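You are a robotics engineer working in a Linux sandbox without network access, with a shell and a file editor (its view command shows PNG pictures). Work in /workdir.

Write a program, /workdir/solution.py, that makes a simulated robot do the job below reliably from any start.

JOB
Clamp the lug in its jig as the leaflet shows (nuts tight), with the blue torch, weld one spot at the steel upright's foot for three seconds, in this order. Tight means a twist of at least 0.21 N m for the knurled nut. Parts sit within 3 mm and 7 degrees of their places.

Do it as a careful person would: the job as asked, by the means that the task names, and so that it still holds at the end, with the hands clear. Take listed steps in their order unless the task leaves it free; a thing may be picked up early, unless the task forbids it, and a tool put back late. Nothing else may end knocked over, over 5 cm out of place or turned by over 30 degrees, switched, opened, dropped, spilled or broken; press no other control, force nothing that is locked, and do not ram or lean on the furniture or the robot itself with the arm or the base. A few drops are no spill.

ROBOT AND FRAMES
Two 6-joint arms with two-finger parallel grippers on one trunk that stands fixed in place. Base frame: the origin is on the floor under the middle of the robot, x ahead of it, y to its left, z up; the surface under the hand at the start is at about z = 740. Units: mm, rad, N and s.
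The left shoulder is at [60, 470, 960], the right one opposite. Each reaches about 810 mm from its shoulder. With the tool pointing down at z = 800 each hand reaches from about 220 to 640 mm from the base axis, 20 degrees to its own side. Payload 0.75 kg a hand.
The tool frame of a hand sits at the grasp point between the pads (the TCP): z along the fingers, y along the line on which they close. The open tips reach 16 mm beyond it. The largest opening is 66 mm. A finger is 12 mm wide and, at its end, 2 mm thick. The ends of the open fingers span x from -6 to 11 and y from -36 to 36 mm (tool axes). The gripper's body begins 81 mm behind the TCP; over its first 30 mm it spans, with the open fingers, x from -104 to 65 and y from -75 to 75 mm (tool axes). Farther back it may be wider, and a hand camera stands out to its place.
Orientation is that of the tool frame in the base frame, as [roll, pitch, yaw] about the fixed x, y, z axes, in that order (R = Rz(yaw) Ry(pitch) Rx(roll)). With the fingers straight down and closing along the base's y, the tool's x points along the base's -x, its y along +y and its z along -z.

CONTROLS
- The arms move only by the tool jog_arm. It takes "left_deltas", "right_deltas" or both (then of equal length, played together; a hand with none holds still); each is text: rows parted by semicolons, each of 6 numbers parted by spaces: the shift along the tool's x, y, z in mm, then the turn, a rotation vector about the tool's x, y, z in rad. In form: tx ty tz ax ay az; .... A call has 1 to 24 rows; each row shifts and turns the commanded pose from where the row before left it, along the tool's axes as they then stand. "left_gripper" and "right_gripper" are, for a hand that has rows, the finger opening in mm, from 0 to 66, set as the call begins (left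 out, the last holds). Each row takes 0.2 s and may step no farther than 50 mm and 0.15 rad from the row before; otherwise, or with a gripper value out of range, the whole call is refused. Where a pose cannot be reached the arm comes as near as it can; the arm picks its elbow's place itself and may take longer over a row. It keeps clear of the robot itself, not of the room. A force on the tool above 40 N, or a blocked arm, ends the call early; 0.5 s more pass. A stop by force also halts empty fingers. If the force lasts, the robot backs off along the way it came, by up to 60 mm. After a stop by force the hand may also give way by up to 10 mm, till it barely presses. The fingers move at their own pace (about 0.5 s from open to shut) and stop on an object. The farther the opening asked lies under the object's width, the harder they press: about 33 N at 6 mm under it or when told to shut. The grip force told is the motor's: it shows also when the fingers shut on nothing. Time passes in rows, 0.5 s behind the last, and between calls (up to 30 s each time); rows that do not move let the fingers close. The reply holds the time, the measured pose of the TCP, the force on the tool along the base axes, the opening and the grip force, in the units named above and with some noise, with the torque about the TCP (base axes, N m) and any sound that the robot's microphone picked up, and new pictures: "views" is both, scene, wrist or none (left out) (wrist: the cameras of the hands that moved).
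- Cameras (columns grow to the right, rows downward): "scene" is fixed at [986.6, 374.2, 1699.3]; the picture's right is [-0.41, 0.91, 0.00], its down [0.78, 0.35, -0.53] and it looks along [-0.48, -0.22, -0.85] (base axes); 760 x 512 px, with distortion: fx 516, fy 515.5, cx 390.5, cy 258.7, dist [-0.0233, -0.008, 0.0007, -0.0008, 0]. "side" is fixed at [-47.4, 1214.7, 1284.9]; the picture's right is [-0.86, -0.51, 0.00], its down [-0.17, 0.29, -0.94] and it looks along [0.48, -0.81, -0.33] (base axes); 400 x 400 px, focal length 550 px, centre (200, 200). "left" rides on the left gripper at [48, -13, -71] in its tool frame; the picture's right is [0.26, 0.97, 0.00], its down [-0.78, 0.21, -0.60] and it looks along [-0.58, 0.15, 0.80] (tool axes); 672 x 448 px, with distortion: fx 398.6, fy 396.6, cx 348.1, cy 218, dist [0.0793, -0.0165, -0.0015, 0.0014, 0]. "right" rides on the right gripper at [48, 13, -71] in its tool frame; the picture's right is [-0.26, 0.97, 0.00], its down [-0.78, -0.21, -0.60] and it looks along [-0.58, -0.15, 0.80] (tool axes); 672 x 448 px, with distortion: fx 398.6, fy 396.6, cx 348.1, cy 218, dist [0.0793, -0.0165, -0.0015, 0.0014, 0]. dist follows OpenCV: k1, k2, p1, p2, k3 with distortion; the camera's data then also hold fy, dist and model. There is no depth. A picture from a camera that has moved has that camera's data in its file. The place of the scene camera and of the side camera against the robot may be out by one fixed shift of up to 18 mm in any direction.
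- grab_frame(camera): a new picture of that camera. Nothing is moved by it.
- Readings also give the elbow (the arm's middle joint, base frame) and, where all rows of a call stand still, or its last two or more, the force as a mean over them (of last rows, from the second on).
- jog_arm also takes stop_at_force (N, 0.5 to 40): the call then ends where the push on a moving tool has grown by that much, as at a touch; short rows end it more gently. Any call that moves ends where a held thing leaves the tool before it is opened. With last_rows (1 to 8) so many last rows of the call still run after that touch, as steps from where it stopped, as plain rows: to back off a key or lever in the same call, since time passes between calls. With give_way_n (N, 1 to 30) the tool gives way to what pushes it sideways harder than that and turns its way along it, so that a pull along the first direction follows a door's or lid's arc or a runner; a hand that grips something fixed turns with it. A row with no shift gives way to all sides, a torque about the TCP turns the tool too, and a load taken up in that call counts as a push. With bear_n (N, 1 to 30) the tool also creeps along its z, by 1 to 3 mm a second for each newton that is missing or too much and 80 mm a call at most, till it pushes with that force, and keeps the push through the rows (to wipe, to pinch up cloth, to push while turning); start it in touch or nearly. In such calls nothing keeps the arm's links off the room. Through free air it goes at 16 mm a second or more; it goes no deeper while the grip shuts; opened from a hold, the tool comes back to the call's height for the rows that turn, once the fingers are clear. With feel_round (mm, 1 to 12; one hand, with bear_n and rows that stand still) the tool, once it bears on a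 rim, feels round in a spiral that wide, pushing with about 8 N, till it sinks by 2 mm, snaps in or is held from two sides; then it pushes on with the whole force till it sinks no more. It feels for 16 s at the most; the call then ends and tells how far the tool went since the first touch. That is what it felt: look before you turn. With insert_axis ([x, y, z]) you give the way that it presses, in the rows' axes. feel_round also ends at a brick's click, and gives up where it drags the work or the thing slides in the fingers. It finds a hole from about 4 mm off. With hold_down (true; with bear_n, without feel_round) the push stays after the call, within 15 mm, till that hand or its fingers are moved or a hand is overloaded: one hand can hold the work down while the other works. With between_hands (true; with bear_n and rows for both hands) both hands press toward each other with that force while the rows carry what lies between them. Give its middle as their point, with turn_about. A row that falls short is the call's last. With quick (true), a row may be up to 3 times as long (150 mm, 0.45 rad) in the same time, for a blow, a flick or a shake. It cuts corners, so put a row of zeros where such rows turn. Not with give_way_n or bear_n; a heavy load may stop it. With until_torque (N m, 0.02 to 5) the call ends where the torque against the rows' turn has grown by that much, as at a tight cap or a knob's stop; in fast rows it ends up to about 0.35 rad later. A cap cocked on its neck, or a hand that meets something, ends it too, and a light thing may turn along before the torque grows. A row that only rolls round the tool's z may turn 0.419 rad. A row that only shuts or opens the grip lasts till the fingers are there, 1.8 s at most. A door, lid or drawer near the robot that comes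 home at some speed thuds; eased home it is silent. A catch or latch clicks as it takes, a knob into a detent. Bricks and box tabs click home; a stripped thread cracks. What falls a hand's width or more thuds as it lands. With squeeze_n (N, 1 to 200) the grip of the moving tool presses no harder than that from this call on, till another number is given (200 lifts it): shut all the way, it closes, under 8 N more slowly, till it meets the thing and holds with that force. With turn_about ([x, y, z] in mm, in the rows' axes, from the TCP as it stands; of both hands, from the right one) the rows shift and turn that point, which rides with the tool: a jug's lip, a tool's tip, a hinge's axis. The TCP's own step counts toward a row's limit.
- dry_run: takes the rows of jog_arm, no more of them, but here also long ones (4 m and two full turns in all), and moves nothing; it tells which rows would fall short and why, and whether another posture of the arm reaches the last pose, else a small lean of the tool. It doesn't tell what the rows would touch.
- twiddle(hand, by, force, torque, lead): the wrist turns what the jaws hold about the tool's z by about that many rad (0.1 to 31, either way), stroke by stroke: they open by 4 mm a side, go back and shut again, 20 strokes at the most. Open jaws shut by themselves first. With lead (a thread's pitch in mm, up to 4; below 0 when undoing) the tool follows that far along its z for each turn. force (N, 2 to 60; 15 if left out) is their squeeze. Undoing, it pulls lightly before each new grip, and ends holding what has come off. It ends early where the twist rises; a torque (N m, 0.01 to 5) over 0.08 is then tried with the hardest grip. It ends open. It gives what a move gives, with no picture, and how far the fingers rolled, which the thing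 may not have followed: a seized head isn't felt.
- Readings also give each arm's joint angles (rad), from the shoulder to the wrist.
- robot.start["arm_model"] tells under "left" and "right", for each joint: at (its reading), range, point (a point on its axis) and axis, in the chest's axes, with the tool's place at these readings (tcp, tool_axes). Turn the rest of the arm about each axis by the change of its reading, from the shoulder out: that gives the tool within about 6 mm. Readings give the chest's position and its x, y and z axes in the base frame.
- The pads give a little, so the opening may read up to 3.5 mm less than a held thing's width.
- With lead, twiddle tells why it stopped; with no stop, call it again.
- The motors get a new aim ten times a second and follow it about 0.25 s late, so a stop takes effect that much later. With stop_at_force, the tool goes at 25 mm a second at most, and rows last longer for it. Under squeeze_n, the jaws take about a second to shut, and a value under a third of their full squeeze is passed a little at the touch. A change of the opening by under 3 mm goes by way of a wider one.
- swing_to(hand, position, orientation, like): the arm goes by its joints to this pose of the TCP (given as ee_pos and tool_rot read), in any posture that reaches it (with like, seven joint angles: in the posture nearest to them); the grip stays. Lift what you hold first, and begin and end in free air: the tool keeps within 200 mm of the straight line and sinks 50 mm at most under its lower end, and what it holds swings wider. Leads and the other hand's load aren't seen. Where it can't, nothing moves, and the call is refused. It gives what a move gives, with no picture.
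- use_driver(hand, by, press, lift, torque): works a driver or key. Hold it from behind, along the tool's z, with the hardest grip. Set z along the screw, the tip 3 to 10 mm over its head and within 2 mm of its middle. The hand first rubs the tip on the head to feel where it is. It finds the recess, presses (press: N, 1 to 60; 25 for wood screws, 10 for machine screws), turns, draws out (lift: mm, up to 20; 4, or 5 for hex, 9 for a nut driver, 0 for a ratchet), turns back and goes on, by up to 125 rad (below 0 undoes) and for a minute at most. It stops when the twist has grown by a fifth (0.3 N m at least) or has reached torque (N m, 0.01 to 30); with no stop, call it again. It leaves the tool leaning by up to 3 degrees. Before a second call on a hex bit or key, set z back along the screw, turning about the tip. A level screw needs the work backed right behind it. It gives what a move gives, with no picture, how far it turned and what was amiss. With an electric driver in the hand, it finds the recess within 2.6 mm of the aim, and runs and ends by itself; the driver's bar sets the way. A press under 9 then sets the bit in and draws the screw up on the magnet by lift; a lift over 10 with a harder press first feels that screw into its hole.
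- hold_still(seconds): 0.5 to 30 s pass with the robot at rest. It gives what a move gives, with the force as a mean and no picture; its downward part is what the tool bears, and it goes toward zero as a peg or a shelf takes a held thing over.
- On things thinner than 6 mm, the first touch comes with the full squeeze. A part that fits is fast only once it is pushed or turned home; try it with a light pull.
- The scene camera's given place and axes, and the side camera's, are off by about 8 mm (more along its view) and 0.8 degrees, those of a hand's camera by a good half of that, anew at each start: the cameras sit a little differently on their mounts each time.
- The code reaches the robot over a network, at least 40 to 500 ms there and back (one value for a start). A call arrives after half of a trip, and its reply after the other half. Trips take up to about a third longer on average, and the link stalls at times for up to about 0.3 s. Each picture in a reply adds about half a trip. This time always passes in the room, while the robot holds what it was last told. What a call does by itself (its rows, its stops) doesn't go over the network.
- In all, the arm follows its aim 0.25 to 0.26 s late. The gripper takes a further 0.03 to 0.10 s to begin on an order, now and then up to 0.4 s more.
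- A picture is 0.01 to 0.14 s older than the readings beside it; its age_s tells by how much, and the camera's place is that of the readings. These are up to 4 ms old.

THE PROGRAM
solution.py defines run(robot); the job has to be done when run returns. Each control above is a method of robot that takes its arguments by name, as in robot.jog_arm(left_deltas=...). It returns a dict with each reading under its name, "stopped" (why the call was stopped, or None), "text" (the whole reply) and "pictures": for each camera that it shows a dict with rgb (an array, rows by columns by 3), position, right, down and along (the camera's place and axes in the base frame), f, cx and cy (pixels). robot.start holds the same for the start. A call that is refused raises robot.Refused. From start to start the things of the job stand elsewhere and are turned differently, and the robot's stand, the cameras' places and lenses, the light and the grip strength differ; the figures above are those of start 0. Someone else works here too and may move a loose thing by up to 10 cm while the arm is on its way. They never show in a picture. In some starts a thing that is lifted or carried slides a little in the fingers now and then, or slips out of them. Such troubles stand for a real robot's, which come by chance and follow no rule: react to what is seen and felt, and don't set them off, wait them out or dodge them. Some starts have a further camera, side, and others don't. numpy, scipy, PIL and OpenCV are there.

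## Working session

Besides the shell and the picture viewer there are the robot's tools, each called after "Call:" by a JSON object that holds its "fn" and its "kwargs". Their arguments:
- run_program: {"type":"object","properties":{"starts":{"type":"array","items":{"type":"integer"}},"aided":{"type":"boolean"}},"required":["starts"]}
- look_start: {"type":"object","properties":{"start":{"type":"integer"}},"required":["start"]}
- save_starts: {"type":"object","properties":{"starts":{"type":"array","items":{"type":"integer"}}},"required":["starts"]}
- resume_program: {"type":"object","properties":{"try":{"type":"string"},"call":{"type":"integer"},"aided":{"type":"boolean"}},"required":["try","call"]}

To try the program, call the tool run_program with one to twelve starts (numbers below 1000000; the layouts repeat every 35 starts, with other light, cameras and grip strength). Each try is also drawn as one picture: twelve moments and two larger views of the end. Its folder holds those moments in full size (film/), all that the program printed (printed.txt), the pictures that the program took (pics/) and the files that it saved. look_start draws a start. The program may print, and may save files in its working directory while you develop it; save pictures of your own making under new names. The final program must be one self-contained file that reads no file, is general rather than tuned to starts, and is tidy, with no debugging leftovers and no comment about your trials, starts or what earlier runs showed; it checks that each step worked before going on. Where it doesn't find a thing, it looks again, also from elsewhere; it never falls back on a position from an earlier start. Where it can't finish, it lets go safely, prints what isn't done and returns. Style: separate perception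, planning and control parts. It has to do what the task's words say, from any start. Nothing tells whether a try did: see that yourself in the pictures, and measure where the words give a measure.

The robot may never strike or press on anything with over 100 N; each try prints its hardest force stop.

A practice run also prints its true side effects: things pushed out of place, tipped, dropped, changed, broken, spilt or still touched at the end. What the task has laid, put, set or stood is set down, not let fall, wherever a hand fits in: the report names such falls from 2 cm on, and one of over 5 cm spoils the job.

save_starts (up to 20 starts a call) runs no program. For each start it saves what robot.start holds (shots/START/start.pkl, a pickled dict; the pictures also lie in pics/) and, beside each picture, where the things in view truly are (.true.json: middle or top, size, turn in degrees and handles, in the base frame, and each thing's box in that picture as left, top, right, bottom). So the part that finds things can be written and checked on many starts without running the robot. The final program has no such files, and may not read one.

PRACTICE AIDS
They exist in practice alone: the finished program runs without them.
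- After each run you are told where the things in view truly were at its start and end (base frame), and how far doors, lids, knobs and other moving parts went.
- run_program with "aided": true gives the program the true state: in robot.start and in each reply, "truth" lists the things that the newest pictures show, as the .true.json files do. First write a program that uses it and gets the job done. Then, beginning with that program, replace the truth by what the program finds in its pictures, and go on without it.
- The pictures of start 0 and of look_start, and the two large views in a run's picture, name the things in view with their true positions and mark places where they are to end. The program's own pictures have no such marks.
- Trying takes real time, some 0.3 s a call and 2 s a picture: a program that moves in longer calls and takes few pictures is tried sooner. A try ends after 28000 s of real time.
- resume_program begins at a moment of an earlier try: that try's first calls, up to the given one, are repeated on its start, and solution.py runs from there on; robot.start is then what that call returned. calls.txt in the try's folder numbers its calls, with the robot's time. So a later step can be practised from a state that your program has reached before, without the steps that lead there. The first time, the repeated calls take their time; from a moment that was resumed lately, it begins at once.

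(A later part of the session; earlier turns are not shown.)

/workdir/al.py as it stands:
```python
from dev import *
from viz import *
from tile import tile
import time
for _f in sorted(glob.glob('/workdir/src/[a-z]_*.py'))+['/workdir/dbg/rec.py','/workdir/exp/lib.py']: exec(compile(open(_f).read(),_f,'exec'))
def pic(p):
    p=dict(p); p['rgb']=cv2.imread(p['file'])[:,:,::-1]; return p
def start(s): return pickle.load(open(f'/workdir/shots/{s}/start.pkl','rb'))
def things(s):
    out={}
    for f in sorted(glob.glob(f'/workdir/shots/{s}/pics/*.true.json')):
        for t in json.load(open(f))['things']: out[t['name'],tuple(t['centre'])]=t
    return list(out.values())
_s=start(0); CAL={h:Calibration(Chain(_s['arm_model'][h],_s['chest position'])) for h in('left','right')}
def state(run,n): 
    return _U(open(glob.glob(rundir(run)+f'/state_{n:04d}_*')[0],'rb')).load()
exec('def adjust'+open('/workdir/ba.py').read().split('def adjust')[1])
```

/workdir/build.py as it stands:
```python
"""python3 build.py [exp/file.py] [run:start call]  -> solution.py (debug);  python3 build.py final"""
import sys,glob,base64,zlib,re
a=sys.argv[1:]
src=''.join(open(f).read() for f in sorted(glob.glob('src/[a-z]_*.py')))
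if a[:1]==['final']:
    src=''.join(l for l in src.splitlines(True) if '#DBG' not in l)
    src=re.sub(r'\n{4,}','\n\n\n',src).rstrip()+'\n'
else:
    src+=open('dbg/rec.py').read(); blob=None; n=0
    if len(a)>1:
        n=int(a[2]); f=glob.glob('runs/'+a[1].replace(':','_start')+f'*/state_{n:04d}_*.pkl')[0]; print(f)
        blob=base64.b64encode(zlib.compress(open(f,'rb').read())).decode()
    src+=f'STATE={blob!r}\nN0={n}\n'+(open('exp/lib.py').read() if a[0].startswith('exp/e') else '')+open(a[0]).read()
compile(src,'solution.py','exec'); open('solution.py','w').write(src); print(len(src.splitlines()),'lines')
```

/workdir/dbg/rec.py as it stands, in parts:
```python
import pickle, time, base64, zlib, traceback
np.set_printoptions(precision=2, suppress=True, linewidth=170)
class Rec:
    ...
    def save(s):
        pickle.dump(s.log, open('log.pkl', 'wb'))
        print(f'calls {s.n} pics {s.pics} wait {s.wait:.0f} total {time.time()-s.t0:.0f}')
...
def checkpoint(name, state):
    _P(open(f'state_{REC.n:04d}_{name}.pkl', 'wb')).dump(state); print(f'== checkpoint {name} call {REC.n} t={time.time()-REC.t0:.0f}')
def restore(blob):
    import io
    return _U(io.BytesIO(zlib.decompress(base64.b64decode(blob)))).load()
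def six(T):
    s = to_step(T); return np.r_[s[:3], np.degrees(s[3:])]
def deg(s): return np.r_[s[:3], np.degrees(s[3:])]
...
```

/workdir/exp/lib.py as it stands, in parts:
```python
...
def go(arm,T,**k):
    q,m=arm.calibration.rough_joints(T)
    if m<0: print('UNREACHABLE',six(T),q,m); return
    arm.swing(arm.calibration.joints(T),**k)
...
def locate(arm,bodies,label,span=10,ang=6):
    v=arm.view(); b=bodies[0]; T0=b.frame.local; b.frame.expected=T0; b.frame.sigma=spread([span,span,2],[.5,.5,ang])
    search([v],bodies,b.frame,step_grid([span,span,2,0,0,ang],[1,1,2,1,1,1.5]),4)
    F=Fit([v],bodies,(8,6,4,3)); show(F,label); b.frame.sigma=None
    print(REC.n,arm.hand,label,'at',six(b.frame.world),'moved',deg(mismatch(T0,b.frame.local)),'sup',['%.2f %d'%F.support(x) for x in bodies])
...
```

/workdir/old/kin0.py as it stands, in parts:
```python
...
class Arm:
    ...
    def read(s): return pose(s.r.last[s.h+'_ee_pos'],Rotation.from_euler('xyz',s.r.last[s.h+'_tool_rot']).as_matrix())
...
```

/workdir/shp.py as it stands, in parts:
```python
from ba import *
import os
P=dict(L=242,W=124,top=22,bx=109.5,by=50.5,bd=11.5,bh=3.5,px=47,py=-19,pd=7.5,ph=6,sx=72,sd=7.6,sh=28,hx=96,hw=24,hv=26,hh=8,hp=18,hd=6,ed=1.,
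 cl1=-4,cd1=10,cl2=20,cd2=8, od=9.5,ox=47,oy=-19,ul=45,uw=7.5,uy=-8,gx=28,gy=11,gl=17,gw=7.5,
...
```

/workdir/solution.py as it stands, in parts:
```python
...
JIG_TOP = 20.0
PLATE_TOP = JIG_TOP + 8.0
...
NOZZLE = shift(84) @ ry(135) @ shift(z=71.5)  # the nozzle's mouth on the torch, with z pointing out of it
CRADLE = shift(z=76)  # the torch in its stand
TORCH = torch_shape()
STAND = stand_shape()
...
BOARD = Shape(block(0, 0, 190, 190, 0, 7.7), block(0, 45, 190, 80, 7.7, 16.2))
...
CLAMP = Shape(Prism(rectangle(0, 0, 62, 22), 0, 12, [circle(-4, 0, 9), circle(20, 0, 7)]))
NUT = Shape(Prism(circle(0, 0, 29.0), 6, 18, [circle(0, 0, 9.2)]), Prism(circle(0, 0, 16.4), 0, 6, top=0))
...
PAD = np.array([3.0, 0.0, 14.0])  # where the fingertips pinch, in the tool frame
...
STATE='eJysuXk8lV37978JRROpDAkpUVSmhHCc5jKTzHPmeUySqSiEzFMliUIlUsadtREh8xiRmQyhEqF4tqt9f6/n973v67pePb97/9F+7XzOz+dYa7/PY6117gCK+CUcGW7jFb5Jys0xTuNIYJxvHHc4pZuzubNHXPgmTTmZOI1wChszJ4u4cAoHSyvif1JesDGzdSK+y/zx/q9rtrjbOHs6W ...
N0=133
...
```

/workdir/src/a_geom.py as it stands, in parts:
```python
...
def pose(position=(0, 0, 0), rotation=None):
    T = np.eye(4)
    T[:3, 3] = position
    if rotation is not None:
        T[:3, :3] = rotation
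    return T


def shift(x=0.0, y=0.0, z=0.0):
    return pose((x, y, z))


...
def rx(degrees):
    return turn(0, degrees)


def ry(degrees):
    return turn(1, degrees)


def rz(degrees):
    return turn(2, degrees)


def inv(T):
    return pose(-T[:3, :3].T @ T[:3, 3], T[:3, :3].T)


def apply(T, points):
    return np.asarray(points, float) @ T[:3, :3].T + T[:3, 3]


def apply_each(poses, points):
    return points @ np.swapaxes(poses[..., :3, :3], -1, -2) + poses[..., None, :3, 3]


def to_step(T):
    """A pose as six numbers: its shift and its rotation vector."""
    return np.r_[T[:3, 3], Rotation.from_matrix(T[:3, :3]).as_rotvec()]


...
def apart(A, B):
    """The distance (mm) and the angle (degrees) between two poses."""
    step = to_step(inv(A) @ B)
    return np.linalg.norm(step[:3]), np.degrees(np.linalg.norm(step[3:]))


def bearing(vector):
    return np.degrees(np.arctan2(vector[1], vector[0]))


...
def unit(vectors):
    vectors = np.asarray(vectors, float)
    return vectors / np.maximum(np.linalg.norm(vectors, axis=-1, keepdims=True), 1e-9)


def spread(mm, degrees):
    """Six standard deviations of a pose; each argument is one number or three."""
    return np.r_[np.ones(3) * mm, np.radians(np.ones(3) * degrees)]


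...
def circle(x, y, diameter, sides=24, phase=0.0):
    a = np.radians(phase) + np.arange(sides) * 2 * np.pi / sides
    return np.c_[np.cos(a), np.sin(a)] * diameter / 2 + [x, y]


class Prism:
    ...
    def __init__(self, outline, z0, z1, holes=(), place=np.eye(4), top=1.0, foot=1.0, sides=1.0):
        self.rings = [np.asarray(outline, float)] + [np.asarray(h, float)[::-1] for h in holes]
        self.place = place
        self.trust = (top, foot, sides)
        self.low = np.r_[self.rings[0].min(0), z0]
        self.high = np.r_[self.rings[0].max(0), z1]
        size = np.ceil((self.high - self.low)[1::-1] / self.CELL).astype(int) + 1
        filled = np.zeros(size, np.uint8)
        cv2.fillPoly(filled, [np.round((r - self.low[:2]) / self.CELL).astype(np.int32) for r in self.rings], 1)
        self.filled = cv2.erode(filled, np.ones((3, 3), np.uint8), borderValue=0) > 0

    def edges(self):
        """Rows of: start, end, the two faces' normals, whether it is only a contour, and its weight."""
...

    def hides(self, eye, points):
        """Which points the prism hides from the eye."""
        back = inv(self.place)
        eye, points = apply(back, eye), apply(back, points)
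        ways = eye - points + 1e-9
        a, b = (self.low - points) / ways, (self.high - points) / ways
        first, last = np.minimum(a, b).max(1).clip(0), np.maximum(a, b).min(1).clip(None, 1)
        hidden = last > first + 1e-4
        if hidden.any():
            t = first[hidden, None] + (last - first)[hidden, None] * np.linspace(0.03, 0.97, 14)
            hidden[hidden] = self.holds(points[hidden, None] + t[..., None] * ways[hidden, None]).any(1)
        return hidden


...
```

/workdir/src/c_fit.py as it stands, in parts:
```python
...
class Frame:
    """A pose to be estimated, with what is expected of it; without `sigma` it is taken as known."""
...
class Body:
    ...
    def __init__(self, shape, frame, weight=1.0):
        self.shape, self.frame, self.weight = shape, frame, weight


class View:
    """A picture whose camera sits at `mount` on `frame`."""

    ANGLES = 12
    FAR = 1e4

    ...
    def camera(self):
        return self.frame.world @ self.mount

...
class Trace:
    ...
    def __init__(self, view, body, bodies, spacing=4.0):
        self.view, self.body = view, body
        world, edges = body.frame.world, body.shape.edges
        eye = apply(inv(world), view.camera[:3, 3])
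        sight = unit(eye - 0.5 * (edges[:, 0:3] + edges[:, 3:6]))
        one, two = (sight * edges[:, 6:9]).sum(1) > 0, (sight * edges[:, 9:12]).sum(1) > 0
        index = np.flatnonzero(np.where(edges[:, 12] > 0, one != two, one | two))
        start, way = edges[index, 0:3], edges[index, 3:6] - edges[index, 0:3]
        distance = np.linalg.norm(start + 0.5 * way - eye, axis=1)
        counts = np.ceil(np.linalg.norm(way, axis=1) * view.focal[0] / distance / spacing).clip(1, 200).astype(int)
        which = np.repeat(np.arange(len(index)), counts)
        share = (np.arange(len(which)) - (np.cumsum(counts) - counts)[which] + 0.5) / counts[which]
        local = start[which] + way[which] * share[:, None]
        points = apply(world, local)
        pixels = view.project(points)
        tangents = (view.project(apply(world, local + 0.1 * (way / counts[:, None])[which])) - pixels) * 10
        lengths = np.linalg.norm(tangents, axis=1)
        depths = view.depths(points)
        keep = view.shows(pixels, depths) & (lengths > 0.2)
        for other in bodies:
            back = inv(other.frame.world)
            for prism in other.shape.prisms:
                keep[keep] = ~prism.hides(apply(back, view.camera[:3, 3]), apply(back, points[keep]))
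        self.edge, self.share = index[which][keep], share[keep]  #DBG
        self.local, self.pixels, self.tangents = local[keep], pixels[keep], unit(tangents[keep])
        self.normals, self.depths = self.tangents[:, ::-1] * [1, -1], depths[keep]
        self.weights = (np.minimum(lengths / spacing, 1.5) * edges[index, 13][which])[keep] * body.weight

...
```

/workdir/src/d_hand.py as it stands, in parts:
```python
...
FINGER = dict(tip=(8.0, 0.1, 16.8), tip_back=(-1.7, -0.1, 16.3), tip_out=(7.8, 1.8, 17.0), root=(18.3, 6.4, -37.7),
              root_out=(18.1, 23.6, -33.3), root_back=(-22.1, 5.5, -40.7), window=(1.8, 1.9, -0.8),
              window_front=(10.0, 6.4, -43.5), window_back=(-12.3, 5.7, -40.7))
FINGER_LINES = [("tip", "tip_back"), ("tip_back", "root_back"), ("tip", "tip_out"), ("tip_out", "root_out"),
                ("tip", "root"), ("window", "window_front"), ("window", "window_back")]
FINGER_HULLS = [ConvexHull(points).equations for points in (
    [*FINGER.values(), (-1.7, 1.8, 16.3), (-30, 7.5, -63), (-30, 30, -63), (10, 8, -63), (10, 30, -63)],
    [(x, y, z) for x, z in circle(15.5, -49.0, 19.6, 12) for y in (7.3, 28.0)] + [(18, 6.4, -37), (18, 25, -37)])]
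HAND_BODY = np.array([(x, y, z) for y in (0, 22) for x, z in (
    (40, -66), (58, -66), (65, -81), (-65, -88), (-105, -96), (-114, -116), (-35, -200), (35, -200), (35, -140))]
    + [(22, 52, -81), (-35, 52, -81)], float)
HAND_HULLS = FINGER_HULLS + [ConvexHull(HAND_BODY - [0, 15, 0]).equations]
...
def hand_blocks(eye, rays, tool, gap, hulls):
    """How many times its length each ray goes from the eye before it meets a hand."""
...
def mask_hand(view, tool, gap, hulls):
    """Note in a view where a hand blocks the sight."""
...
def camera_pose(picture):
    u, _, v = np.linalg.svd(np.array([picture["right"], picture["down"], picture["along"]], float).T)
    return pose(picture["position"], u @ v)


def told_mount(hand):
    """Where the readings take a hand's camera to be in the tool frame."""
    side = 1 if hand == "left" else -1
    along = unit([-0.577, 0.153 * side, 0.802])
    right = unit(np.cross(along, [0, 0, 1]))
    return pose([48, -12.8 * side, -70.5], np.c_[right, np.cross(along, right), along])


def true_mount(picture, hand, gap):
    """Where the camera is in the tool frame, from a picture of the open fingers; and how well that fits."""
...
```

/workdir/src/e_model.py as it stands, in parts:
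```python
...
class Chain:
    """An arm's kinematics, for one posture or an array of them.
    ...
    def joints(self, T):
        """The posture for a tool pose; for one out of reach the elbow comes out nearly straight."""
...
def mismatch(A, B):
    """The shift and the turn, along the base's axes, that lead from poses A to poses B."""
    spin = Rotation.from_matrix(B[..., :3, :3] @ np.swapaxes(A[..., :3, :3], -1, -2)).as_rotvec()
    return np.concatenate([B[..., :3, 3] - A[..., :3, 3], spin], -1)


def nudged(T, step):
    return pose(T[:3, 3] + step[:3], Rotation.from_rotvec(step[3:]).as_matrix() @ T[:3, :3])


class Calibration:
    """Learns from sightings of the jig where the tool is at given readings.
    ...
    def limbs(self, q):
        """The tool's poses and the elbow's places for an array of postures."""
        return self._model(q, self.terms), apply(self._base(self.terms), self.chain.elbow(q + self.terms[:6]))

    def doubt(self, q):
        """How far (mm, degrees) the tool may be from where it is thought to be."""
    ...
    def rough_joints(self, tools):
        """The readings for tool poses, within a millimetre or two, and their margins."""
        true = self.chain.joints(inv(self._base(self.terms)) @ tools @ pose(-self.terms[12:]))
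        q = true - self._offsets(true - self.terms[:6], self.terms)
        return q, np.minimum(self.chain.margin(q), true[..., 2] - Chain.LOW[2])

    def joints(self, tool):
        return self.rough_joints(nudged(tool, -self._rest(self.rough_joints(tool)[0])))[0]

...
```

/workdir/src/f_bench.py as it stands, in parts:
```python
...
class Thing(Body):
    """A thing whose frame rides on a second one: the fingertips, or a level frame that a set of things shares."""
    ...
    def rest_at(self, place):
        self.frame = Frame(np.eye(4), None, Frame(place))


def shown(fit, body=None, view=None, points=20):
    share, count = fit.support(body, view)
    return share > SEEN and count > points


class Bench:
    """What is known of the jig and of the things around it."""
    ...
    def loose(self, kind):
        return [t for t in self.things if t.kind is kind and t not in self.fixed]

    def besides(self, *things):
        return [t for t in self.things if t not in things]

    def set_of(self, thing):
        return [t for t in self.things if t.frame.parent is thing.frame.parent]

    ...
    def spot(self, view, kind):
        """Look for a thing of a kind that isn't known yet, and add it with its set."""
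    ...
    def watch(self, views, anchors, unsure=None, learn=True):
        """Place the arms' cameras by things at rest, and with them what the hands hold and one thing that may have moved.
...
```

```bash
cd /workdir; cat > src/g_plan.py <<'E'
# ======================================================================================
# Planning: hand poses and the room around them
# ======================================================================================

OPEN = 66.0
CRUISE = 380.0  # the wrist's height on the way from place to place
STANDOFF = 10.0  # from the nozzle to the corner


class Trouble(Exception):
    """A step that did not work, or that can't be done."""


def hand_at(point, heading, lean, flipped, tilt=0.0):
    """The tool pose that pinches at a point, its fingers leaning from straight down toward a heading.

    A flipped hand has its camera on top. `tilt` raises the finger on the heading's left.
    """
    return pose(point) @ rz(heading) @ rx(tilt) @ ry(180 - lean) @ rz(180 * flipped) @ pose(-PAD)


def backed(tools, mm):
    return tools @ shift(z=-mm)


def opening_for(kind):
    return min(OPEN, kind.width + 14)


def grasps_of(kind):
    return np.array([hand_at(*choice) for choice in
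                     itertools.product(kind.pinches, kind.headings, (0, 10, 20, 30, 38, 46, 54), (0, 1))])


def hand_points(gap):
    """Points on the outside of a hand, in the tool frame."""
    finger = [np.linspace(FINGER[a], FINGER[b], 5) for a, b in FINGER_LINES[1:2] + FINGER_LINES[3:5]]
    finger += [[(25, 8, -49), (25, 28, -49), (-30, 8, -63), (-30, 30, -63)]]
    half = np.vstack([np.vstack(finger) + [0, gap / 2, 0], HAND_BODY, [(x, 42 + gap / 2, -81) for x in (22, -35)]])
    return np.vstack([half, half * [1, -1, 1]])


def room_at(points, things):
    """How far points are from the nearest of the things, up to 50 mm."""
    room = np.full(points.shape[:-1], 50.0)
    for thing in things:
        near = np.linalg.norm(points - thing.place[:3, 3], axis=-1) < thing.shape.size + 50
        for prism in thing.shape.prisms if near.any() else ():
            room[near] = np.minimum(room[near], prism.distance(apply(inv(thing.place @ prism.place), points[near])))
    return room


def clearance(tools, gap, things):
    """For each tool pose, the room between the hand and the table, the things or the work area's bounds.

    Parts of the hand far from the fingertips count as nearer than they are.
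    """
    local = hand_points(gap)
    points = apply_each(tools, local)
    x, y, z = np.moveaxis(points, -1, 0)
    tips = apply_each(tools, PAD[None])
    far_bound = np.maximum(140, tips[..., 0] + 60 - 0.5 * tips[..., 2].clip(50)) + 0.3 * z
    near_bound = WORK_AREA[0, 0] - (z - 120).clip(0, 100)
    room = np.min([z, room_at(points, things), y - WORK_AREA[0, 1], far_bound - x, x - near_bound], 0)
    return (room - 0.06 * np.linalg.norm((local - PAD)[:, ::2], axis=1)).min(-1)


def arm_balls(arm, postures, gap):
    """Balls (x, y, z, radius) that hold the hand and the forearm, for each posture."""
    finger = np.array([(3, 2, 10, 8), (2, 6, -10, 14), (0, 13, -35, 22), (0, 20, -62, 30)]) + [0, gap / 2, 0, 0]
    half = np.vstack([finger, (-5, 45, -100, 35)])
    local = np.vstack([half, half * [1, -1, 1, 1], (52, 0, -82, 30), (-82, 0, -112, 42)]
                      + [(0, 0, z, 45) for z in (-110, -155, -200)])
    tools, elbows = arm.calibration.limbs(postures)
    hand = apply_each(tools, local[:, :3])
    forearm = hand[..., -1:, :] + (elbows[..., None, :] - hand[..., -1:, :]) * np.linspace(0.2, 1, 5)[:, None]
    centres = np.concatenate([hand, forearm], -2)
    return np.concatenate([centres, np.r_[local[:, 3], [42] * 5][:, None] + 0 * centres[..., :1]], -1)


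def room_between(a, b):
    """The room between two sets of balls."""
    a, b = a[..., :, None, :], b[..., None, :, :]
    return (np.linalg.norm(a[..., :3] - b[..., :3], axis=-1) - a[..., 3] - b[..., 3]).min((-1, -2))


def within_reach(arm, tool):
    """The posture for a tool pose, drawn in toward the shoulder where the elbow would be nearly straight."""
    tools, elbow = arm.calibration.limbs(arm.calibration.rough_joints(tool)[0])
    inward = unit((elbow - backed(tools, arm.chain.links[2])[:3, 3]) * [1, 1, 0])
    postures = arm.calibration.rough_joints(np.array([pose(inward * mm) @ tool for mm in range(0, 200, 5)]))[0]
    return postures[np.argmax(postures[:, 2] > 0.42)].clip(Chain.LOW, Chain.HIGH)


def route(arm, start, end):
    """The postures on the way from one to another: over the things, unless the two are close."""
    ends = arm.calibration.limbs(np.array([start, end]))[0]
    distance, angle = apart(*ends)
    if distance < 80 and angle < 15:
        return [end]
    lifts = (CRUISE - backed(ends, arm.chain.links[2])[:, 2, 3]).clip(0)
    return [within_reach(arm, shift(z=lift) @ tool) for lift, tool in zip(lifts, ends)] + [end]


def rest_posture(arm):
    """Drawn back before its own shoulder, out of the other arm's way."""
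    return np.array([0.0, -0.12, 2.0, 0.0, 1.26, np.clip(arm.wanted[5], -2.6, 2.6)])


def eye_poses(arm, target, elevations, distances, things):
    """Tool poses from which an arm's camera sees a point: the poses, their postures and the joints' margins."""
    tools = []
    for azimuth, elevation, distance, flipped in itertools.product(range(0, 360, 15), elevations, distances, (0, 1)):
        tool = hand_at((0, 0, 0), azimuth + 180, 90 - elevation + (22 if flipped else -22), flipped)
        tool[:3, 3] = target + apply(rz(azimuth) @ ry(-elevation), (distance, 0, 0)) - tool[:3, :3] @ arm.mount[:3, 3]
        tools.append(tool)
    postures, margins = arm.calibration.rough_joints(tools := np.array(tools))
    good = margins > 0.12
    good[good] = clearance(tools[good], OPEN, things) > 20
    return tools[good], postures[good], margins[good]


# ======================================================================================
# Planning: the steps of the job
# ======================================================================================

@dataclass
class Move:
    """One arm takes a thing with a grasp (the tool's pose on it) and sets it down at a goal."""
    score: float
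    arm: object = None
    thing: Thing = None
    grasp: np.ndarray = None
    goal: np.ndarray = None
    final: bool = True


def best(moves):
    return max(moves, key=lambda move: move.score, default=Move(-np.inf))


class Planner:
    def __init__(self, bench, arms):
        self.bench, self.arms = bench, arms

    def overlook(self, arm, target, distance):
        """A posture from which the arm looks down on a point as steeply as it can, if there is one."""
        tools, postures, margins = eye_poses(arm, target, (88, 75, 62, 50), (distance,), self.bench.things)
        steepness = (apply_each(tools, arm.mount[None, :3, 3])[:, 0, 2] - target[2]) / distance
        scores = steepness + 0.3 * margins.clip(0, 0.3) - 0.04 * np.abs(postures - arm.q).sum(1)
        return postures[scores.argmax()] if len(scores) else None

    def lesson(self, arm):
        """The posture from which a sighting of the jig would teach the arm's calibration most."""
        sure = arm.calibration.doubt(arm.q)[0] < 3
        _, postures, margins = eye_poses(arm, (0, 0, JIG_TOP), (80, 60, 45), (230,) if sure else (300,), self.bench.things)
        postures = postures[margins > min(0.25, np.median(margins))]
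        doubts = np.array([arm.calibration.doubt(q) for q in postures]) @ [1, 3] * sure
        return postures[np.argmax(np.log(doubts + 1) - 0.12 * np.abs(postures - arm.q).sum(1))]

    def viewpoint(self, helper, worker, tools, gap, target, side):
        """A posture from which the helper sees `target`, a thing, while the worker takes the poses `tools`.

        It should look along `side`, as the worker's own camera can't.
        """
        things = self.bench.besides(worker.held) + [target]
        points = apply(target.place, target.shape.edges[::1 + len(target.shape.edges) // 60, :3] * [1, 1, 0.6])
        middle = CORNER if target.kind is TORCH else target.place[:3, 3]
        eyes, postures, margins = eye_poses(helper, middle, (25, 38, 52), (190, 240, 300), things)
        busy = arm_balls(worker, worker.calibration.rough_joints(np.array(tools))[0], gap).reshape(-1, 4)
        cameras = apply_each(eyes, helper.mount[None, :3, 3])[:, 0]
        distances = np.linalg.norm(cameras - middle, axis=1)
        scores = (0.5 + np.abs(unit(cameras - middle) @ side)) * (190 / distances) * (0.7 + margins.clip(0, 0.3))
        options = []
        for k in np.argsort(-scores):
            if len(options) < 25 and room_between(arm_balls(helper, postures[k], OPEN), busy) > 25:
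                stops = [helper.wanted] + route(helper, helper.wanted, postures[k])
                way = np.vstack([np.linspace(a, b, 6) for a, b in itertools.pairwise(stops)])
                if room_between(arm_balls(helper, way, OPEN), busy).min() > 20:
                    free = hand_blocks(cameras[k], points - cameras[k], tools[0], gap, HAND_HULLS) > 1
                    for thing in self.bench.besides(worker.held):
                        free &= ~thing.hides(cameras[k], points)
                    options.append((scores[k] * free.mean() ** 2, k))
        return postures[max(options)[1]] if options else None

    @staticmethod
    def _ease(arm, kind, places, grasps, seat):
        """For each place and grasp, how well the arm gets there and sees what it does."""
        tools = places[:, None] @ grasps
        needed = [tools, backed(tools, 35), shift(z=kind.entry + 25) @ tools]
        if seat and kind is NUT:
            needed.append((places @ rz(-40))[:, None] @ grasps)
        margin = arm.calibration.margin(*needed)
        level_gaze = 1 + tools[..., 2, :3] @ arm.mount[:3, 2]
        return np.where(margin > 0, np.sqrt(margin.clip(0, 0.3) / 0.3) - 0.25 * level_gaze, -np.inf)

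    def _direct(self, arm, thing, start, goals, seat):
        kind, grasps, others = thing.kind, grasps_of(thing.kind), self.bench.besides(thing)
        scores = np.minimum(self._ease(arm, kind, start[None], grasps, False), self._ease(arm, kind, goals, grasps, seat))
        order = np.argsort(-scores, axis=None)[:min(600, np.isfinite(scores).sum())]
        if not len(order):
            return Move(-np.inf)
        goal, grasp = np.unravel_index(order, scores.shape)
        tools = np.array([start @ grasps[grasp], goals[goal] @ grasps[grasp]])
        room = clearance(np.concatenate([tools, backed(tools, 25)]), opening_for(kind), others).min(0)
        scores = np.where(room > 0.3, scores[goal, grasp] - 0.15 * (2.5 - room).clip(0), -np.inf)
        k = scores.argmax()
        return Move(scores[k], arm, thing, grasps[grasp[k]], goals[goal[k]], seat)

    def _free_spots(self, thing):
        """Poses in which a thing could stand on the table beside the jig."""
        kind, corners = thing.kind, thing.shape.edges[:, :3]
        spots = np.array([shift(x, y, kind.foot) @ rz(yaw) for x in range(-130, 91, 44) for y in range(-230, 331, 20)
                          for yaw in ([0] if kind is NUT else range(0, 360, 20))])
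        shares = np.array(list(itertools.product(np.linspace(0, 1, 5), np.linspace(0, 1, 3), [0.3])))
        footprint = corners.min(0) + shares * np.ptp(corners, axis=0)
        return spots[room_at(apply_each(spots, footprint + [0, 0, 8]), self.bench.besides(thing)).min(1) > 25]

    def _by_table(self, thing, seats):
        """Moves to a spot on the table from where the thing can be taken to its seat."""
        kind, spots, grasps = thing.kind, self._free_spots(thing), grasps_of(thing.kind)
        there = {arm: self._ease(arm, kind, spots, grasps, False) for arm in self.arms}
        for first, second in itertools.product(self.arms, repeat=2):
            bring = np.minimum(there[first], self._ease(first, kind, thing.place[None], grasps, False)).max(1)
            take = np.minimum(there[second], self._ease(second, kind, seats, grasps, True).max(0)).max(1)
            roomy = np.minimum(there[first].max(1), there[second].max(1))
            scores = bring + take + 0.2 * roomy - 0.0003 * np.linalg.norm(spots[:, :2, 3], axis=1)
            for k in np.argsort(-scores)[:min(4, np.isfinite(scores).sum())]:
                move = self._direct(first, thing, thing.place, spots[k:k + 1], False)
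                move.score = min(move.score, self._direct(second, thing, spots[k], seats, True).score)
                yield move

    def next_move(self, things, seat, detour_cost):
        """How to bring one of the things to the seat, or else to a spot from where that is easier."""
        seats = np.array([seat @ rz(twin) for twin in things[0].kind.twins])
        move = best(self._direct(arm, thing, thing.place, seats, True) for thing in things for arm in self.arms)
        if move.score < 1 - detour_cost:
            detour = best(option for thing in things for option in self._by_table(thing, seats))
            if detour.score - detour_cost > move.score:
                move = detour
        if move.score == -np.inf:
            raise Trouble(f"no hand can bring the {things[0].kind.name} to its seat")
        return move

    def strokes(self, nut):
        """The arm, and the hand's poses on the nut, for the longest clockwise stroke."""
        options, headings = [], np.arange(360, -360, -6)
        for arm, lean, flipped in itertools.product(self.arms, (0, 10, 20, 30, 38, 46, 54), (0, 1)):
            grasps = np.array([hand_at(NUT.pinches[0], heading, lean, flipped) for heading in headings])
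            tools = shift(*nut.place[:2, 3], PLATE_TOP + 12) @ grasps
            postures, margins = arm.calibration.rough_joints(tools)
            good = (margins > 0.07) & (np.abs(postures - np.roll(postures, 1, 0)).max(1) < 0.4)
            good &= clearance(tools, opening_for(NUT), self.bench.besides(nut)) > 2
            for run in np.split(np.arange(len(headings)), np.flatnonzero(~good)):
                spare = max(0, len(run) - 26) // 2
                options.append((min(len(run) - 2, 24) * (1 - lean / 110), arm, grasps[run[1 + spare:len(run) - spare]]))
        score, arm, grasps = max(options, key=lambda option: option[0])
        if score < 1:
            raise Trouble("no hand can turn the nut")
        return arm, grasps

    def weld(self, torch):
        """The move that aims the torch at the corner, and the other hand's pose on the torch's trigger."""
        holds = np.array([hand_at(TORCH.pinches[0], 0, lean, flipped) for lean in (0, 15, 30) for flipped in (0, 1)])
        squeezes = np.array([hand_at((4, 0, 1), heading, 90, flipped, 90)
                             for heading in (-115, -100, -85, -70) for flipped in (0, 1)])
        others, options = self.bench.besides(torch), []
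        for yaw, pitch, roll in itertools.product(range(30, 151, 10), (0, 10, 20), range(-50, 51, 10)):
            place = pose(CORNER) @ rz(yaw) @ ry(pitch) @ rx(roll) @ pose(-apply(NOZZLE, (0, 0, STANDOFF)))
            aim = (place @ NOZZLE)[:3, 2]
            askew = 0.4 * abs(aim[0]) + 0.01 * abs(bearing(aim[1:]) + 45)
            for holder, other in itertools.permutations(self.arms) if askew < 0.3 else ():
                reach = np.minimum(holder.calibration.margin(place @ holds, torch.place @ holds)[:, None],
                                   other.calibration.margin(place @ squeezes, backed(place @ squeezes, 70)))
                if reach.max() > 0:
                    balls = [arm_balls(arm, arm.calibration.rough_joints(place @ grasps)[0], gap)
                             for arm, grasps, gap in ((holder, holds, TORCH.width), (other, squeezes, OPEN))]
                    room = np.minimum(room_between(balls[0][:, None], balls[1][None]) / 14,
                                      clearance(place @ squeezes, OPEN, others) / 25)
                    scores = np.minimum(reach / 0.25, room).clip(None, 1)
                    scores = np.where(scores > 0.2, scores - askew - 0.1 * squeezes[:, 0, 0], -np.inf)
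                    i, j = np.unravel_index(scores.argmax(), scores.shape)
                    options.append((Move(scores[i, j], holder, torch, holds[i], place), squeezes[j]))
        if best(move for move, _ in options).score == -np.inf:
            raise Trouble("the hands can't work the torch at the corner")
        return max(options, key=lambda option: option[0].score)


E
python3 - <<'E'
s=open('src/a_geom.py').read()
s=s.replace('''    def hides(self, eye, points):''','''    def distance(self, points):
        """About how far points (in the prism's own frame) lie outside the prism's hull."""
        aside = (points[:, :2] @ self.hull[:, :2].T + self.hull[:, 2]).max(1)
        beyond = np.maximum(self.low[2] - points[:, 2], points[:, 2] - self.high[2])
        return np.hypot(aside.clip(0), beyond.clip(0)) + np.maximum(aside, beyond).clip(None, 0)

    def hides(self, eye, points):''').replace('''        self.place = place
''','''        self.place, self.hull = place, ConvexHull(self.rings[0]).equations
''')
open('src/a_geom.py','w').write(s)
s=open('src/c_fit.py').read()
s=s.replace('''        self.shape, self.frame, self.weight = shape, frame, weight
''','''        self.shape, self.frame, self.weight = shape, frame, weight

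    def hides(self, eye, points):
        back, hidden = inv(self.frame.world), np.zeros(len(points), bool)
        for prism in self.shape.prisms if len(points) else ():
            hidden |= prism.hides(apply(back, eye), apply(back, points))
        return hidden
''').replace('''            back = inv(other.frame.world)
            for prism in other.shape.prisms:
                keep[keep] = ~prism.hides(apply(back, view.camera[:3, 3]), apply(back, points[keep]))
''','''            keep[keep] = ~other.hides(view.camera[:3, 3], points[keep])
''')
open('src/c_fit.py','w').write(s)
E
cat > src/h_arm.py <<'E'
# ======================================================================================
# Control: one arm
# ======================================================================================

class Arm:
    """Moves an arm through true tool poses. It leads each joint by what weight and friction hold it back."""

    def __init__(self, robot, hand):
        self.robot, self.hand = robot, hand
        self.chain = Chain(robot.start["arm_model"][hand], robot.start["chest position"])
        self.calibration = Calibration(self.chain)
        self.held, self.hold = None, None  # the thing in the fingers, and its pose in the tool frame
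        self._note(robot.start)
        self.heading, self.trim = np.zeros(6), np.array([0, -0.004, -0.015, 0, -0.002, 0])
        self.command, self.wanted = self.q + self.trim, self.q.copy()
        self.mount = true_mount(robot.start["pictures"][hand], hand, self.gap)[0]

    @property
    def tool(self):
        return self.calibration.tool(self.q)

    def _note(self, reply):
        position, angles, self.gap, self.force, self.moment = (
            np.array(reply[f"{self.hand}_{name}"]) for name in ("ee_pos", "tool_rot", "finger_gap", "force", "moment"))
        self.q = self.chain.joints(pose(position, Rotation.from_euler("xyz", angles).as_matrix()))
        self.time, self.heard = reply["time"], reply.get("heard", "")
        if self.held:
            self.held.rest_at(self.tool @ self.hold)

    def view(self):
        picture = self.robot.grab_frame(camera=self.hand)["pictures"][self.hand]
        self.q = self.chain.joints(camera_pose(picture) @ inv(told_mount(self.hand)))
        view = View(picture, Frame(self.tool), self.mount)
        mask_hand(view, self.tool, self.gap, FINGER_HULLS)
        return view

    def _jog(self, commands, opening=None, **options):
        """Send postures as rows; tells why the arm stopped short of the last, if it did."""
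        path = [self.command]
        for command in commands:
            distance, angle = apart(*self.chain.forward(np.array([path[-1], command])))
            path += list(np.linspace(path[-1], command, 2 + int(max(distance / 44, angle / 7.5)))[1:])
        poses = self.chain.forward(np.array(path))
        rows = [" ".join(f"{v:.6f}" for v in to_step(inv(a) @ b)) for a, b in itertools.pairwise(poses)]
        if opening is not None:
            options[f"{self.hand}_gripper"] = float(np.clip(opening, 0, OPEN))
        for first in range(0, len(rows), 24):
            reply = self.robot.jog_arm(**{f"{self.hand}_deltas": ";".join(rows[first:first + 24])}, **options)
            self._note(reply)
            if self.heard: note("HEARD", self.heard)  #DBG
            if reply["stopped"] or "short" in reply["text"]:
                note("STOP", self.hand, reply["stopped"], [l for l in reply["text"].split("\n") if "short" in l])  #DBG
                self.command, self.wanted, self.heading = self.q.copy(), self.q.copy(), np.zeros(6)
                return reply["stopped"] or "fell short"
        self.command = path[-1]
        return None

    def _lag(self, q):
        rising = -0.03 * np.clip(q[1], 0.2, 0.72)
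        forward, back = [0.0052, 0.004, 0.005, 0.001, 0.001, 0.004], [-0.0052, rising, -0.005, -0.001, -0.001, -0.004]
        return np.select([self.heading > 0, self.heading < 0], [forward, back], 0.0) + self.trim

    def follow(self, postures, free=True, **options):
        """Pass through postures. A move through free air also teaches how far the joints trail."""
        commands, turned_at, furthest = [], self.q.copy(), self.q.copy()
        for q in postures:
            back = (np.abs(q - furthest) > 0.0012) & (np.sign(q - furthest) != self.heading)
            turned_at[back], self.heading[back] = furthest[back], np.sign(q - furthest)[back]
            furthest = np.where((q - furthest) * self.heading > 0, q, furthest)
            commands.append(q + self._lag(q))
        self.wanted = postures[-1]
        stopped = self._jog(commands, **options)
        if free:
            if stopped or apart(*self.chain.forward(np.array([self.q, self.wanted])))[0] > 22:
                raise Trouble(f"the {self.hand} arm was held up")
            moved = (self.q - turned_at) * self.heading > 0.002
            behind = (self.wanted - self.q) * self.heading > 0
            self.trim += (moved | behind) * (self.wanted - self.q) * 0.6
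        return stopped

    def swing(self, *stops, **options):
        """Go through postures by the joints."""
        postures = []
        for start, end in itertools.pairwise([self.wanted, *stops]):
            steps = np.array([apart(a, b) for a, b in itertools.pairwise(self.chain.forward(np.linspace(start, end, 9)))])
            count = 1 + int(max(*steps.sum(0) / [36, 6.5], *np.abs(end - start) / 0.2))
            postures += list(np.linspace(start, end, count + 1)[1:])
        last_but_one = postures[-2] if len(postures) > 1 else self.wanted
        self.follow(postures[:-1] + [0.7 * postures[-1] + 0.3 * last_but_one, postures[-1]], **options)

    def travel(self, posture, **options):
        self.swing(*route(self, self.wanted, posture), **options)

    def glide(self, *tools, pace=12.0, **options):
        """Go along straight lines through tool poses, `pace` mm a row."""
        postures, last = [], self.tool
        for tool in tools:
            if self.calibration.margin(tool) < -0.12:
                raise Trouble(f"a pose is out of the {self.hand} arm's reach")
            distance, angle = apart(last, tool)
            count = 1 + int(max(distance / pace, angle / 5))
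            postures += [self.calibration.joints(nudged(last, mismatch(last, tool) * k / count))
                         for k in range(1, count + 1)]
            last = tool
        return self.follow(postures, **options)

    def settle(self, tool, within=0.6, tries=3):
        for _ in range(tries):
            if apart(self.tool, tool)[0] < within:
                break
            self.glide(tool, pace=1)

    def grip(self, opening, rows=2, **options):
        self._jog([self.command] * rows, opening, **options)


E
cat > src/j_job.py <<'E'
# ======================================================================================
# Control: the job
# ======================================================================================

HARD = 200  # a squeeze that leaves the grip its whole strength
TIGHT = 0.3  # N m, with a margin over the 0.21 that the nuts need
WELD_SECONDS = 3.0


class Lost(Trouble):
    """A thing isn't where it was thought to be."""

    def __init__(self, thing):
        super().__init__(f"the {thing.kind.name} is not where it was expected")
        self.thing = thing


class Job:
    def __init__(self, robot):
        self.arms = [Arm(robot, "left"), Arm(robot, "right")]
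        self.bench = Bench()
        self.planner = Planner(self.bench, self.arms)
        self.last_seen = {}

    def other(self, arm):
        return self.arms[arm is self.arms[0]]

    def rest(self, arm):
        if np.abs(arm.wanted - rest_posture(arm))[:5].max() > 0.05:
            arm.travel(rest_posture(arm))

    def views(self, *arms):
        views = {arm: arm.view() for arm in arms}
        for arm, view in views.items():
            other = self.other(arm)
            if apart(arm.tool, other.tool)[0] < 350:
                mask_hand(view, other.tool, other.gap, HAND_HULLS)
        return views

    # ---- Looking around

    def find_jig(self):
        """Put the world's origin under the jig."""
        for point, arm in itertools.product([(20, -20, 0), (20, -160, 0), (20, 120, 0), (120, 0, 0)], self.arms[::-1]):
            posture = self.planner.overlook(arm, np.array(point), 370)
            if posture is not None:
                self.rest(self.other(arm))
                arm.travel(posture, opening=OPEN)
                tool = self.bench.find_jig(arm.view())
                if tool is not None:
                    offset = (arm.tool - tool)[:3, 3] * [1, 1, 0]
                    for each in self.arms:
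                        each.calibration.origin += offset
                    return
        raise Trouble("the jig was not found")

    def calibrate(self, arm):
        self.rest(self.other(arm))
        for _ in range(10):
            arm.travel(self.planner.lesson(arm), opening=OPEN)
            self.bench.watch(self.views(arm), [self.bench.jig])
            if len(arm.calibration.sightings) == 5:
                note("terms", np.degrees(arm.calibration.terms[:8]), arm.calibration.terms[8:], arm.mount[:3, 3])  #DBG
                return
        raise Trouble(f"the {arm.hand} camera does not make out the jig")

    def search(self, wanted, points):
        """Look down on points, one after the other, till as many things of each kind are known as wanted."""
        def missing(kind):
            return sum(thing.kind is kind for thing in self.bench.things) < wanted[kind]
        for distance, (x, y) in itertools.product((330, 260), points):
            arm = self.arms[bool(y < 0)]
            posture = self.planner.overlook(arm, np.array([x, y, 0]), distance)
            if posture is not None:
                self.rest(self.other(arm))
                arm.travel(posture, opening=OPEN)
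                view = arm.view()
                for kind in wanted:
                    while missing(kind) and self.bench.spot(view, kind):
                        pass
                if not any(map(missing, wanted)):
                    return
        raise Trouble("not found: " + ", ".join(kind.name for kind in wanted if missing(kind)))

    def survey(self):
        self.find_jig()
        for arm, side, wanted in ((self.arms[1], -1, {TORCH: 1, NUT: 2}), (self.arms[0], 1, {BOARD: 1, CLAMP: 2})):
            self.calibrate(arm)
            self.search(wanted, sweep_from((0, 200 * side)))

    def find_again(self, thing):
        """Forget a thing, with what stood with it, and look for it around its last place."""
        kind = self.bench.set_of(thing)[0].kind
        if kind not in SETS:
            raise Trouble(f"the {thing.kind.name} is lost")
        count = sum(other.kind is kind for other in self.bench.things)
        self.bench.things = self.bench.besides(*self.bench.set_of(thing))
        self.search({kind: count}, [thing.place[:2, 3]] + sweep_from(thing.place[:2, 3]))

    # ---- Taking and setting down

    def take(self, move):
        arm, thing, kind = move.arm, move.thing, move.thing.kind
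        self.rest(self.other(arm))
        arm.travel(within_reach(arm, shift(z=30) @ backed(thing.place @ move.grasp, 70)), opening=OPEN)
        if not self.bench.locate(arm.view(), thing, 12):
            raise Lost(thing)
        arm.glide(backed(thing.place @ move.grasp, 35))
        if not self.bench.locate(arm.view(), thing, 4):
            raise Lost(thing)
        tool = thing.place @ move.grasp
        arm.glide(backed(tool, 22), pace=4, opening=opening_for(kind))
        arm.glide(backed(tool, 3), pace=3)
        arm.settle(tool, 0.8)
        hold = inv(arm.tool) @ thing.place
        arm.grip(0, squeeze_n=HARD)
        note("gripped", arm.gap, deg(mismatch(tool, arm.tool)))  #DBG
        if not -4 < arm.gap - kind.width < 2:
            self.let_go(arm, kind)
            raise Trouble(f"the fingers missed the {kind.name}")
        arm.held, arm.hold = thing, shift(y=-apply(hold @ move.grasp, PAD)[1]) @ hold
        arm.glide(shift(z=kind.entry + 16) @ tool, pace=3, free=False)
        self.check_hold(arm)

    @staticmethod
    def check_hold(arm):
        if arm.gap < arm.held.kind.width - 4:
            thing, arm.held = arm.held, None
            raise Lost(thing)

    @staticmethod
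    def let_go(arm, kind):
        arm.grip(opening_for(kind))
        arm.held = None
        arm.glide(backed(arm.tool, 35), pace=5, free=False)
        arm.grip(OPEN, rows=1)

    def sight(self, arms, anchors, learn=True):
        """Look at what the first arm holds. Gives the tool's pose on it, as that arm has to be told it here."""
        arm, thing = arms[0], arms[0].held
        self.check_hold(arm)
        fit = self.bench.watch(self.views(*arms), anchors, learn=learn)
        if not shown(fit, thing):
            raise Trouble(f"the {thing.kind.name} does not show in the fingers")
        seen = pose(thing.place[:3, 3], (arm.tool @ arm.hold)[:3, :3])
        return inv(seen) @ arm.tool

    def bring(self, move, above):
        """Carry what the arm holds to above its goal, and get the other arm to look on. Gives the arms that look."""
        arm, helper, kind = move.arm, self.other(move.arm), move.thing.kind
        tool = move.goal @ inv(arm.hold)
        arm.travel(within_reach(arm, shift(z=above + 45) @ tool))
        self.check_hold(arm)
        arm.glide(shift(z=above) @ tool, pace=8)
        if move.final:
            posture = self.planner.viewpoint(helper, arm, [tool, arm.tool, backed(tool, 35)], OPEN,
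                                             Thing(kind, Frame(shift(z=kind.entry) @ move.goal)), tool[:3, 1])
            if posture is not None:
                helper.travel(posture, opening=OPEN)
                return [arm, helper]
        return [arm]

    def lower(self, arms, anchors, goal, entry):
        """Steer the held thing by sight down onto its goal, which starts to guide it at the height `entry`."""
        arm, thing = arms[0], arms[0].held
        depth = 5.0 if entry and thing.kind is NUT else 0.0
        lowest, stalls, waits = np.inf, 0, 0
        for _ in range(30):
            grasp = self.sight(arms, anchors, learn=lowest > entry + 4)
            x, y, z = (inv(goal) @ thing.place)[:3, 3]
            note("      LOWER", six(inv(goal) @ thing.place), stalls, waits)  #DBG
            if z < depth + 0.9:
                return
            if z > entry + 6:
                arm.glide(shift(z=entry + 2.5 + 0.2 * (z - entry - 6)) @ goal @ grasp, pace=3)
            elif z > entry + 1 and np.hypot(x, y) > (0.6 if entry else 3) and waits < 3:
                waits += 1
                arm.glide(shift(z=entry + 1.8) @ goal @ grasp, pace=0.5)
            elif z < lowest - 0.5 or z > entry + 1 and stalls < 1:
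                stalls += z >= lowest - 0.5
                arm.glide(shift(z=max(z - 6.5, depth - 2)) @ goal @ grasp, pace=0.7, free=False)
            else:
                stalls += 1
                if z < depth + 2.5 and stalls > 1:
                    return
                if stalls % 4 == 0:
                    arm.glide(shift(z=entry + 8) @ goal @ grasp, pace=2, free=False)
                    z, waits = np.inf, 0
                else:
                    wiggle = [shift(*point, z - 3) @ goal @ rz(twist) @ grasp
                              for point, twist in zip(circle(0, 0, 1 + 0.7 * (stalls % 4), 6), [1.2, -1.2] * 3)]
                    arm.glide(*wiggle, shift(z=z - 3) @ goal @ grasp, pace=0.6, free=False)
            lowest = z
        raise Trouble(f"the {thing.kind.name} does not go down onto its seat")

    def set_down(self, move):
        """Put the held thing on its goal and let go. Tells whether it rests there."""
        arm, thing, kind = move.arm, move.thing, move.thing.kind
        entry = kind.entry * move.final
        arms = self.bring(move, entry + 25)
        try:
            self.lower(arms, self.bench.fixed, move.goal, entry)
            place = thing.place
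            if kind is NUT and move.final:
                self.start_thread(arm, pose(place[:3, 3]))
            self.let_go(arm, kind)
            thing.rest_at(pose(np.r_[place[:2, 3], place[2, 3] if kind is NUT else move.goal[2, 3]], move.goal[:3, :3]))
            if not move.final:
                if not self.bench.locate(arm.view(), thing, 5):
                    raise Lost(thing)
                return False
            if not shown(self.bench.watch(self.views(*arms), self.bench.fixed, thing), thing):
                raise Lost(thing)
        finally:
            self.rest(self.other(arm))
        miss = to_step(inv(move.goal) @ thing.place)
        seated = np.all(np.abs(miss) < spread([2, 2, 7.5 if kind is NUT else 1.5], 4))
        note("SET", kind.name, seated, deg(miss))  #DBG
        thing.rest_at(move.goal @ shift(*miss[:2].clip(-0.3, 0.3), miss[2] * (kind is NUT)) if seated else thing.place)
        return seated

    def install(self, kind, seat):
        """Seat a part of this kind, in several attempts if need be."""
        for attempt in range(6):
            try:
                move = self.planner.next_move(self.bench.loose(kind), seat, 0.4 + 0.2 * attempt)
                note("MOVE", kind.name, move.arm.hand, "final" if move.final else six(move.goal), round(move.score, 2), describe(move.goal @ move.grasp))  #DBG
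                self.take(move)
                if self.set_down(move):
                    if kind is NUT:
                        checkpoint("on_stud", self)  #DBG
                        self.screw_down(move.thing, seat)
                    self.bench.fixed.append(move.thing)
                    return
            except Lost as lost:
                note("LOST", lost)  #DBG
                self.find_again(lost.thing)
        raise Trouble(f"the {kind.name} could not be seated")

    # ---- The nuts

    def start_thread(self, arm, axis):
        """Turn a nut that has just been put on its stud as far as the hand gets."""
        tools = np.array([axis @ shift(z=-1.5) @ rz(-degrees) @ inv(axis) @ arm.tool for degrees in range(0, 121, 6)])
        good = (arm.calibration.margin(tools) > 0) & (clearance(tools, opening_for(NUT), self.bench.besides(arm.held)) > 1)
        count = np.argmin(np.r_[True, good[1:], False])
        arm.follow([arm.calibration.joints(tool) for tool in tools[:count]], free=False)
        note("started", 6 * count, arm.gap, arm.force, arm.moment)  #DBG

    def nut_height(self, arm, nut):
        x, y, _ = nut.place[:3, 3]
        if not shown(self.bench.watch(self.views(arm), self.bench.fixed, nut), nut):
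            raise Lost(nut)
        nut.rest_at(shift(x, y, nut.place[2, 3]))
        return nut.place[2, 3]

    @staticmethod
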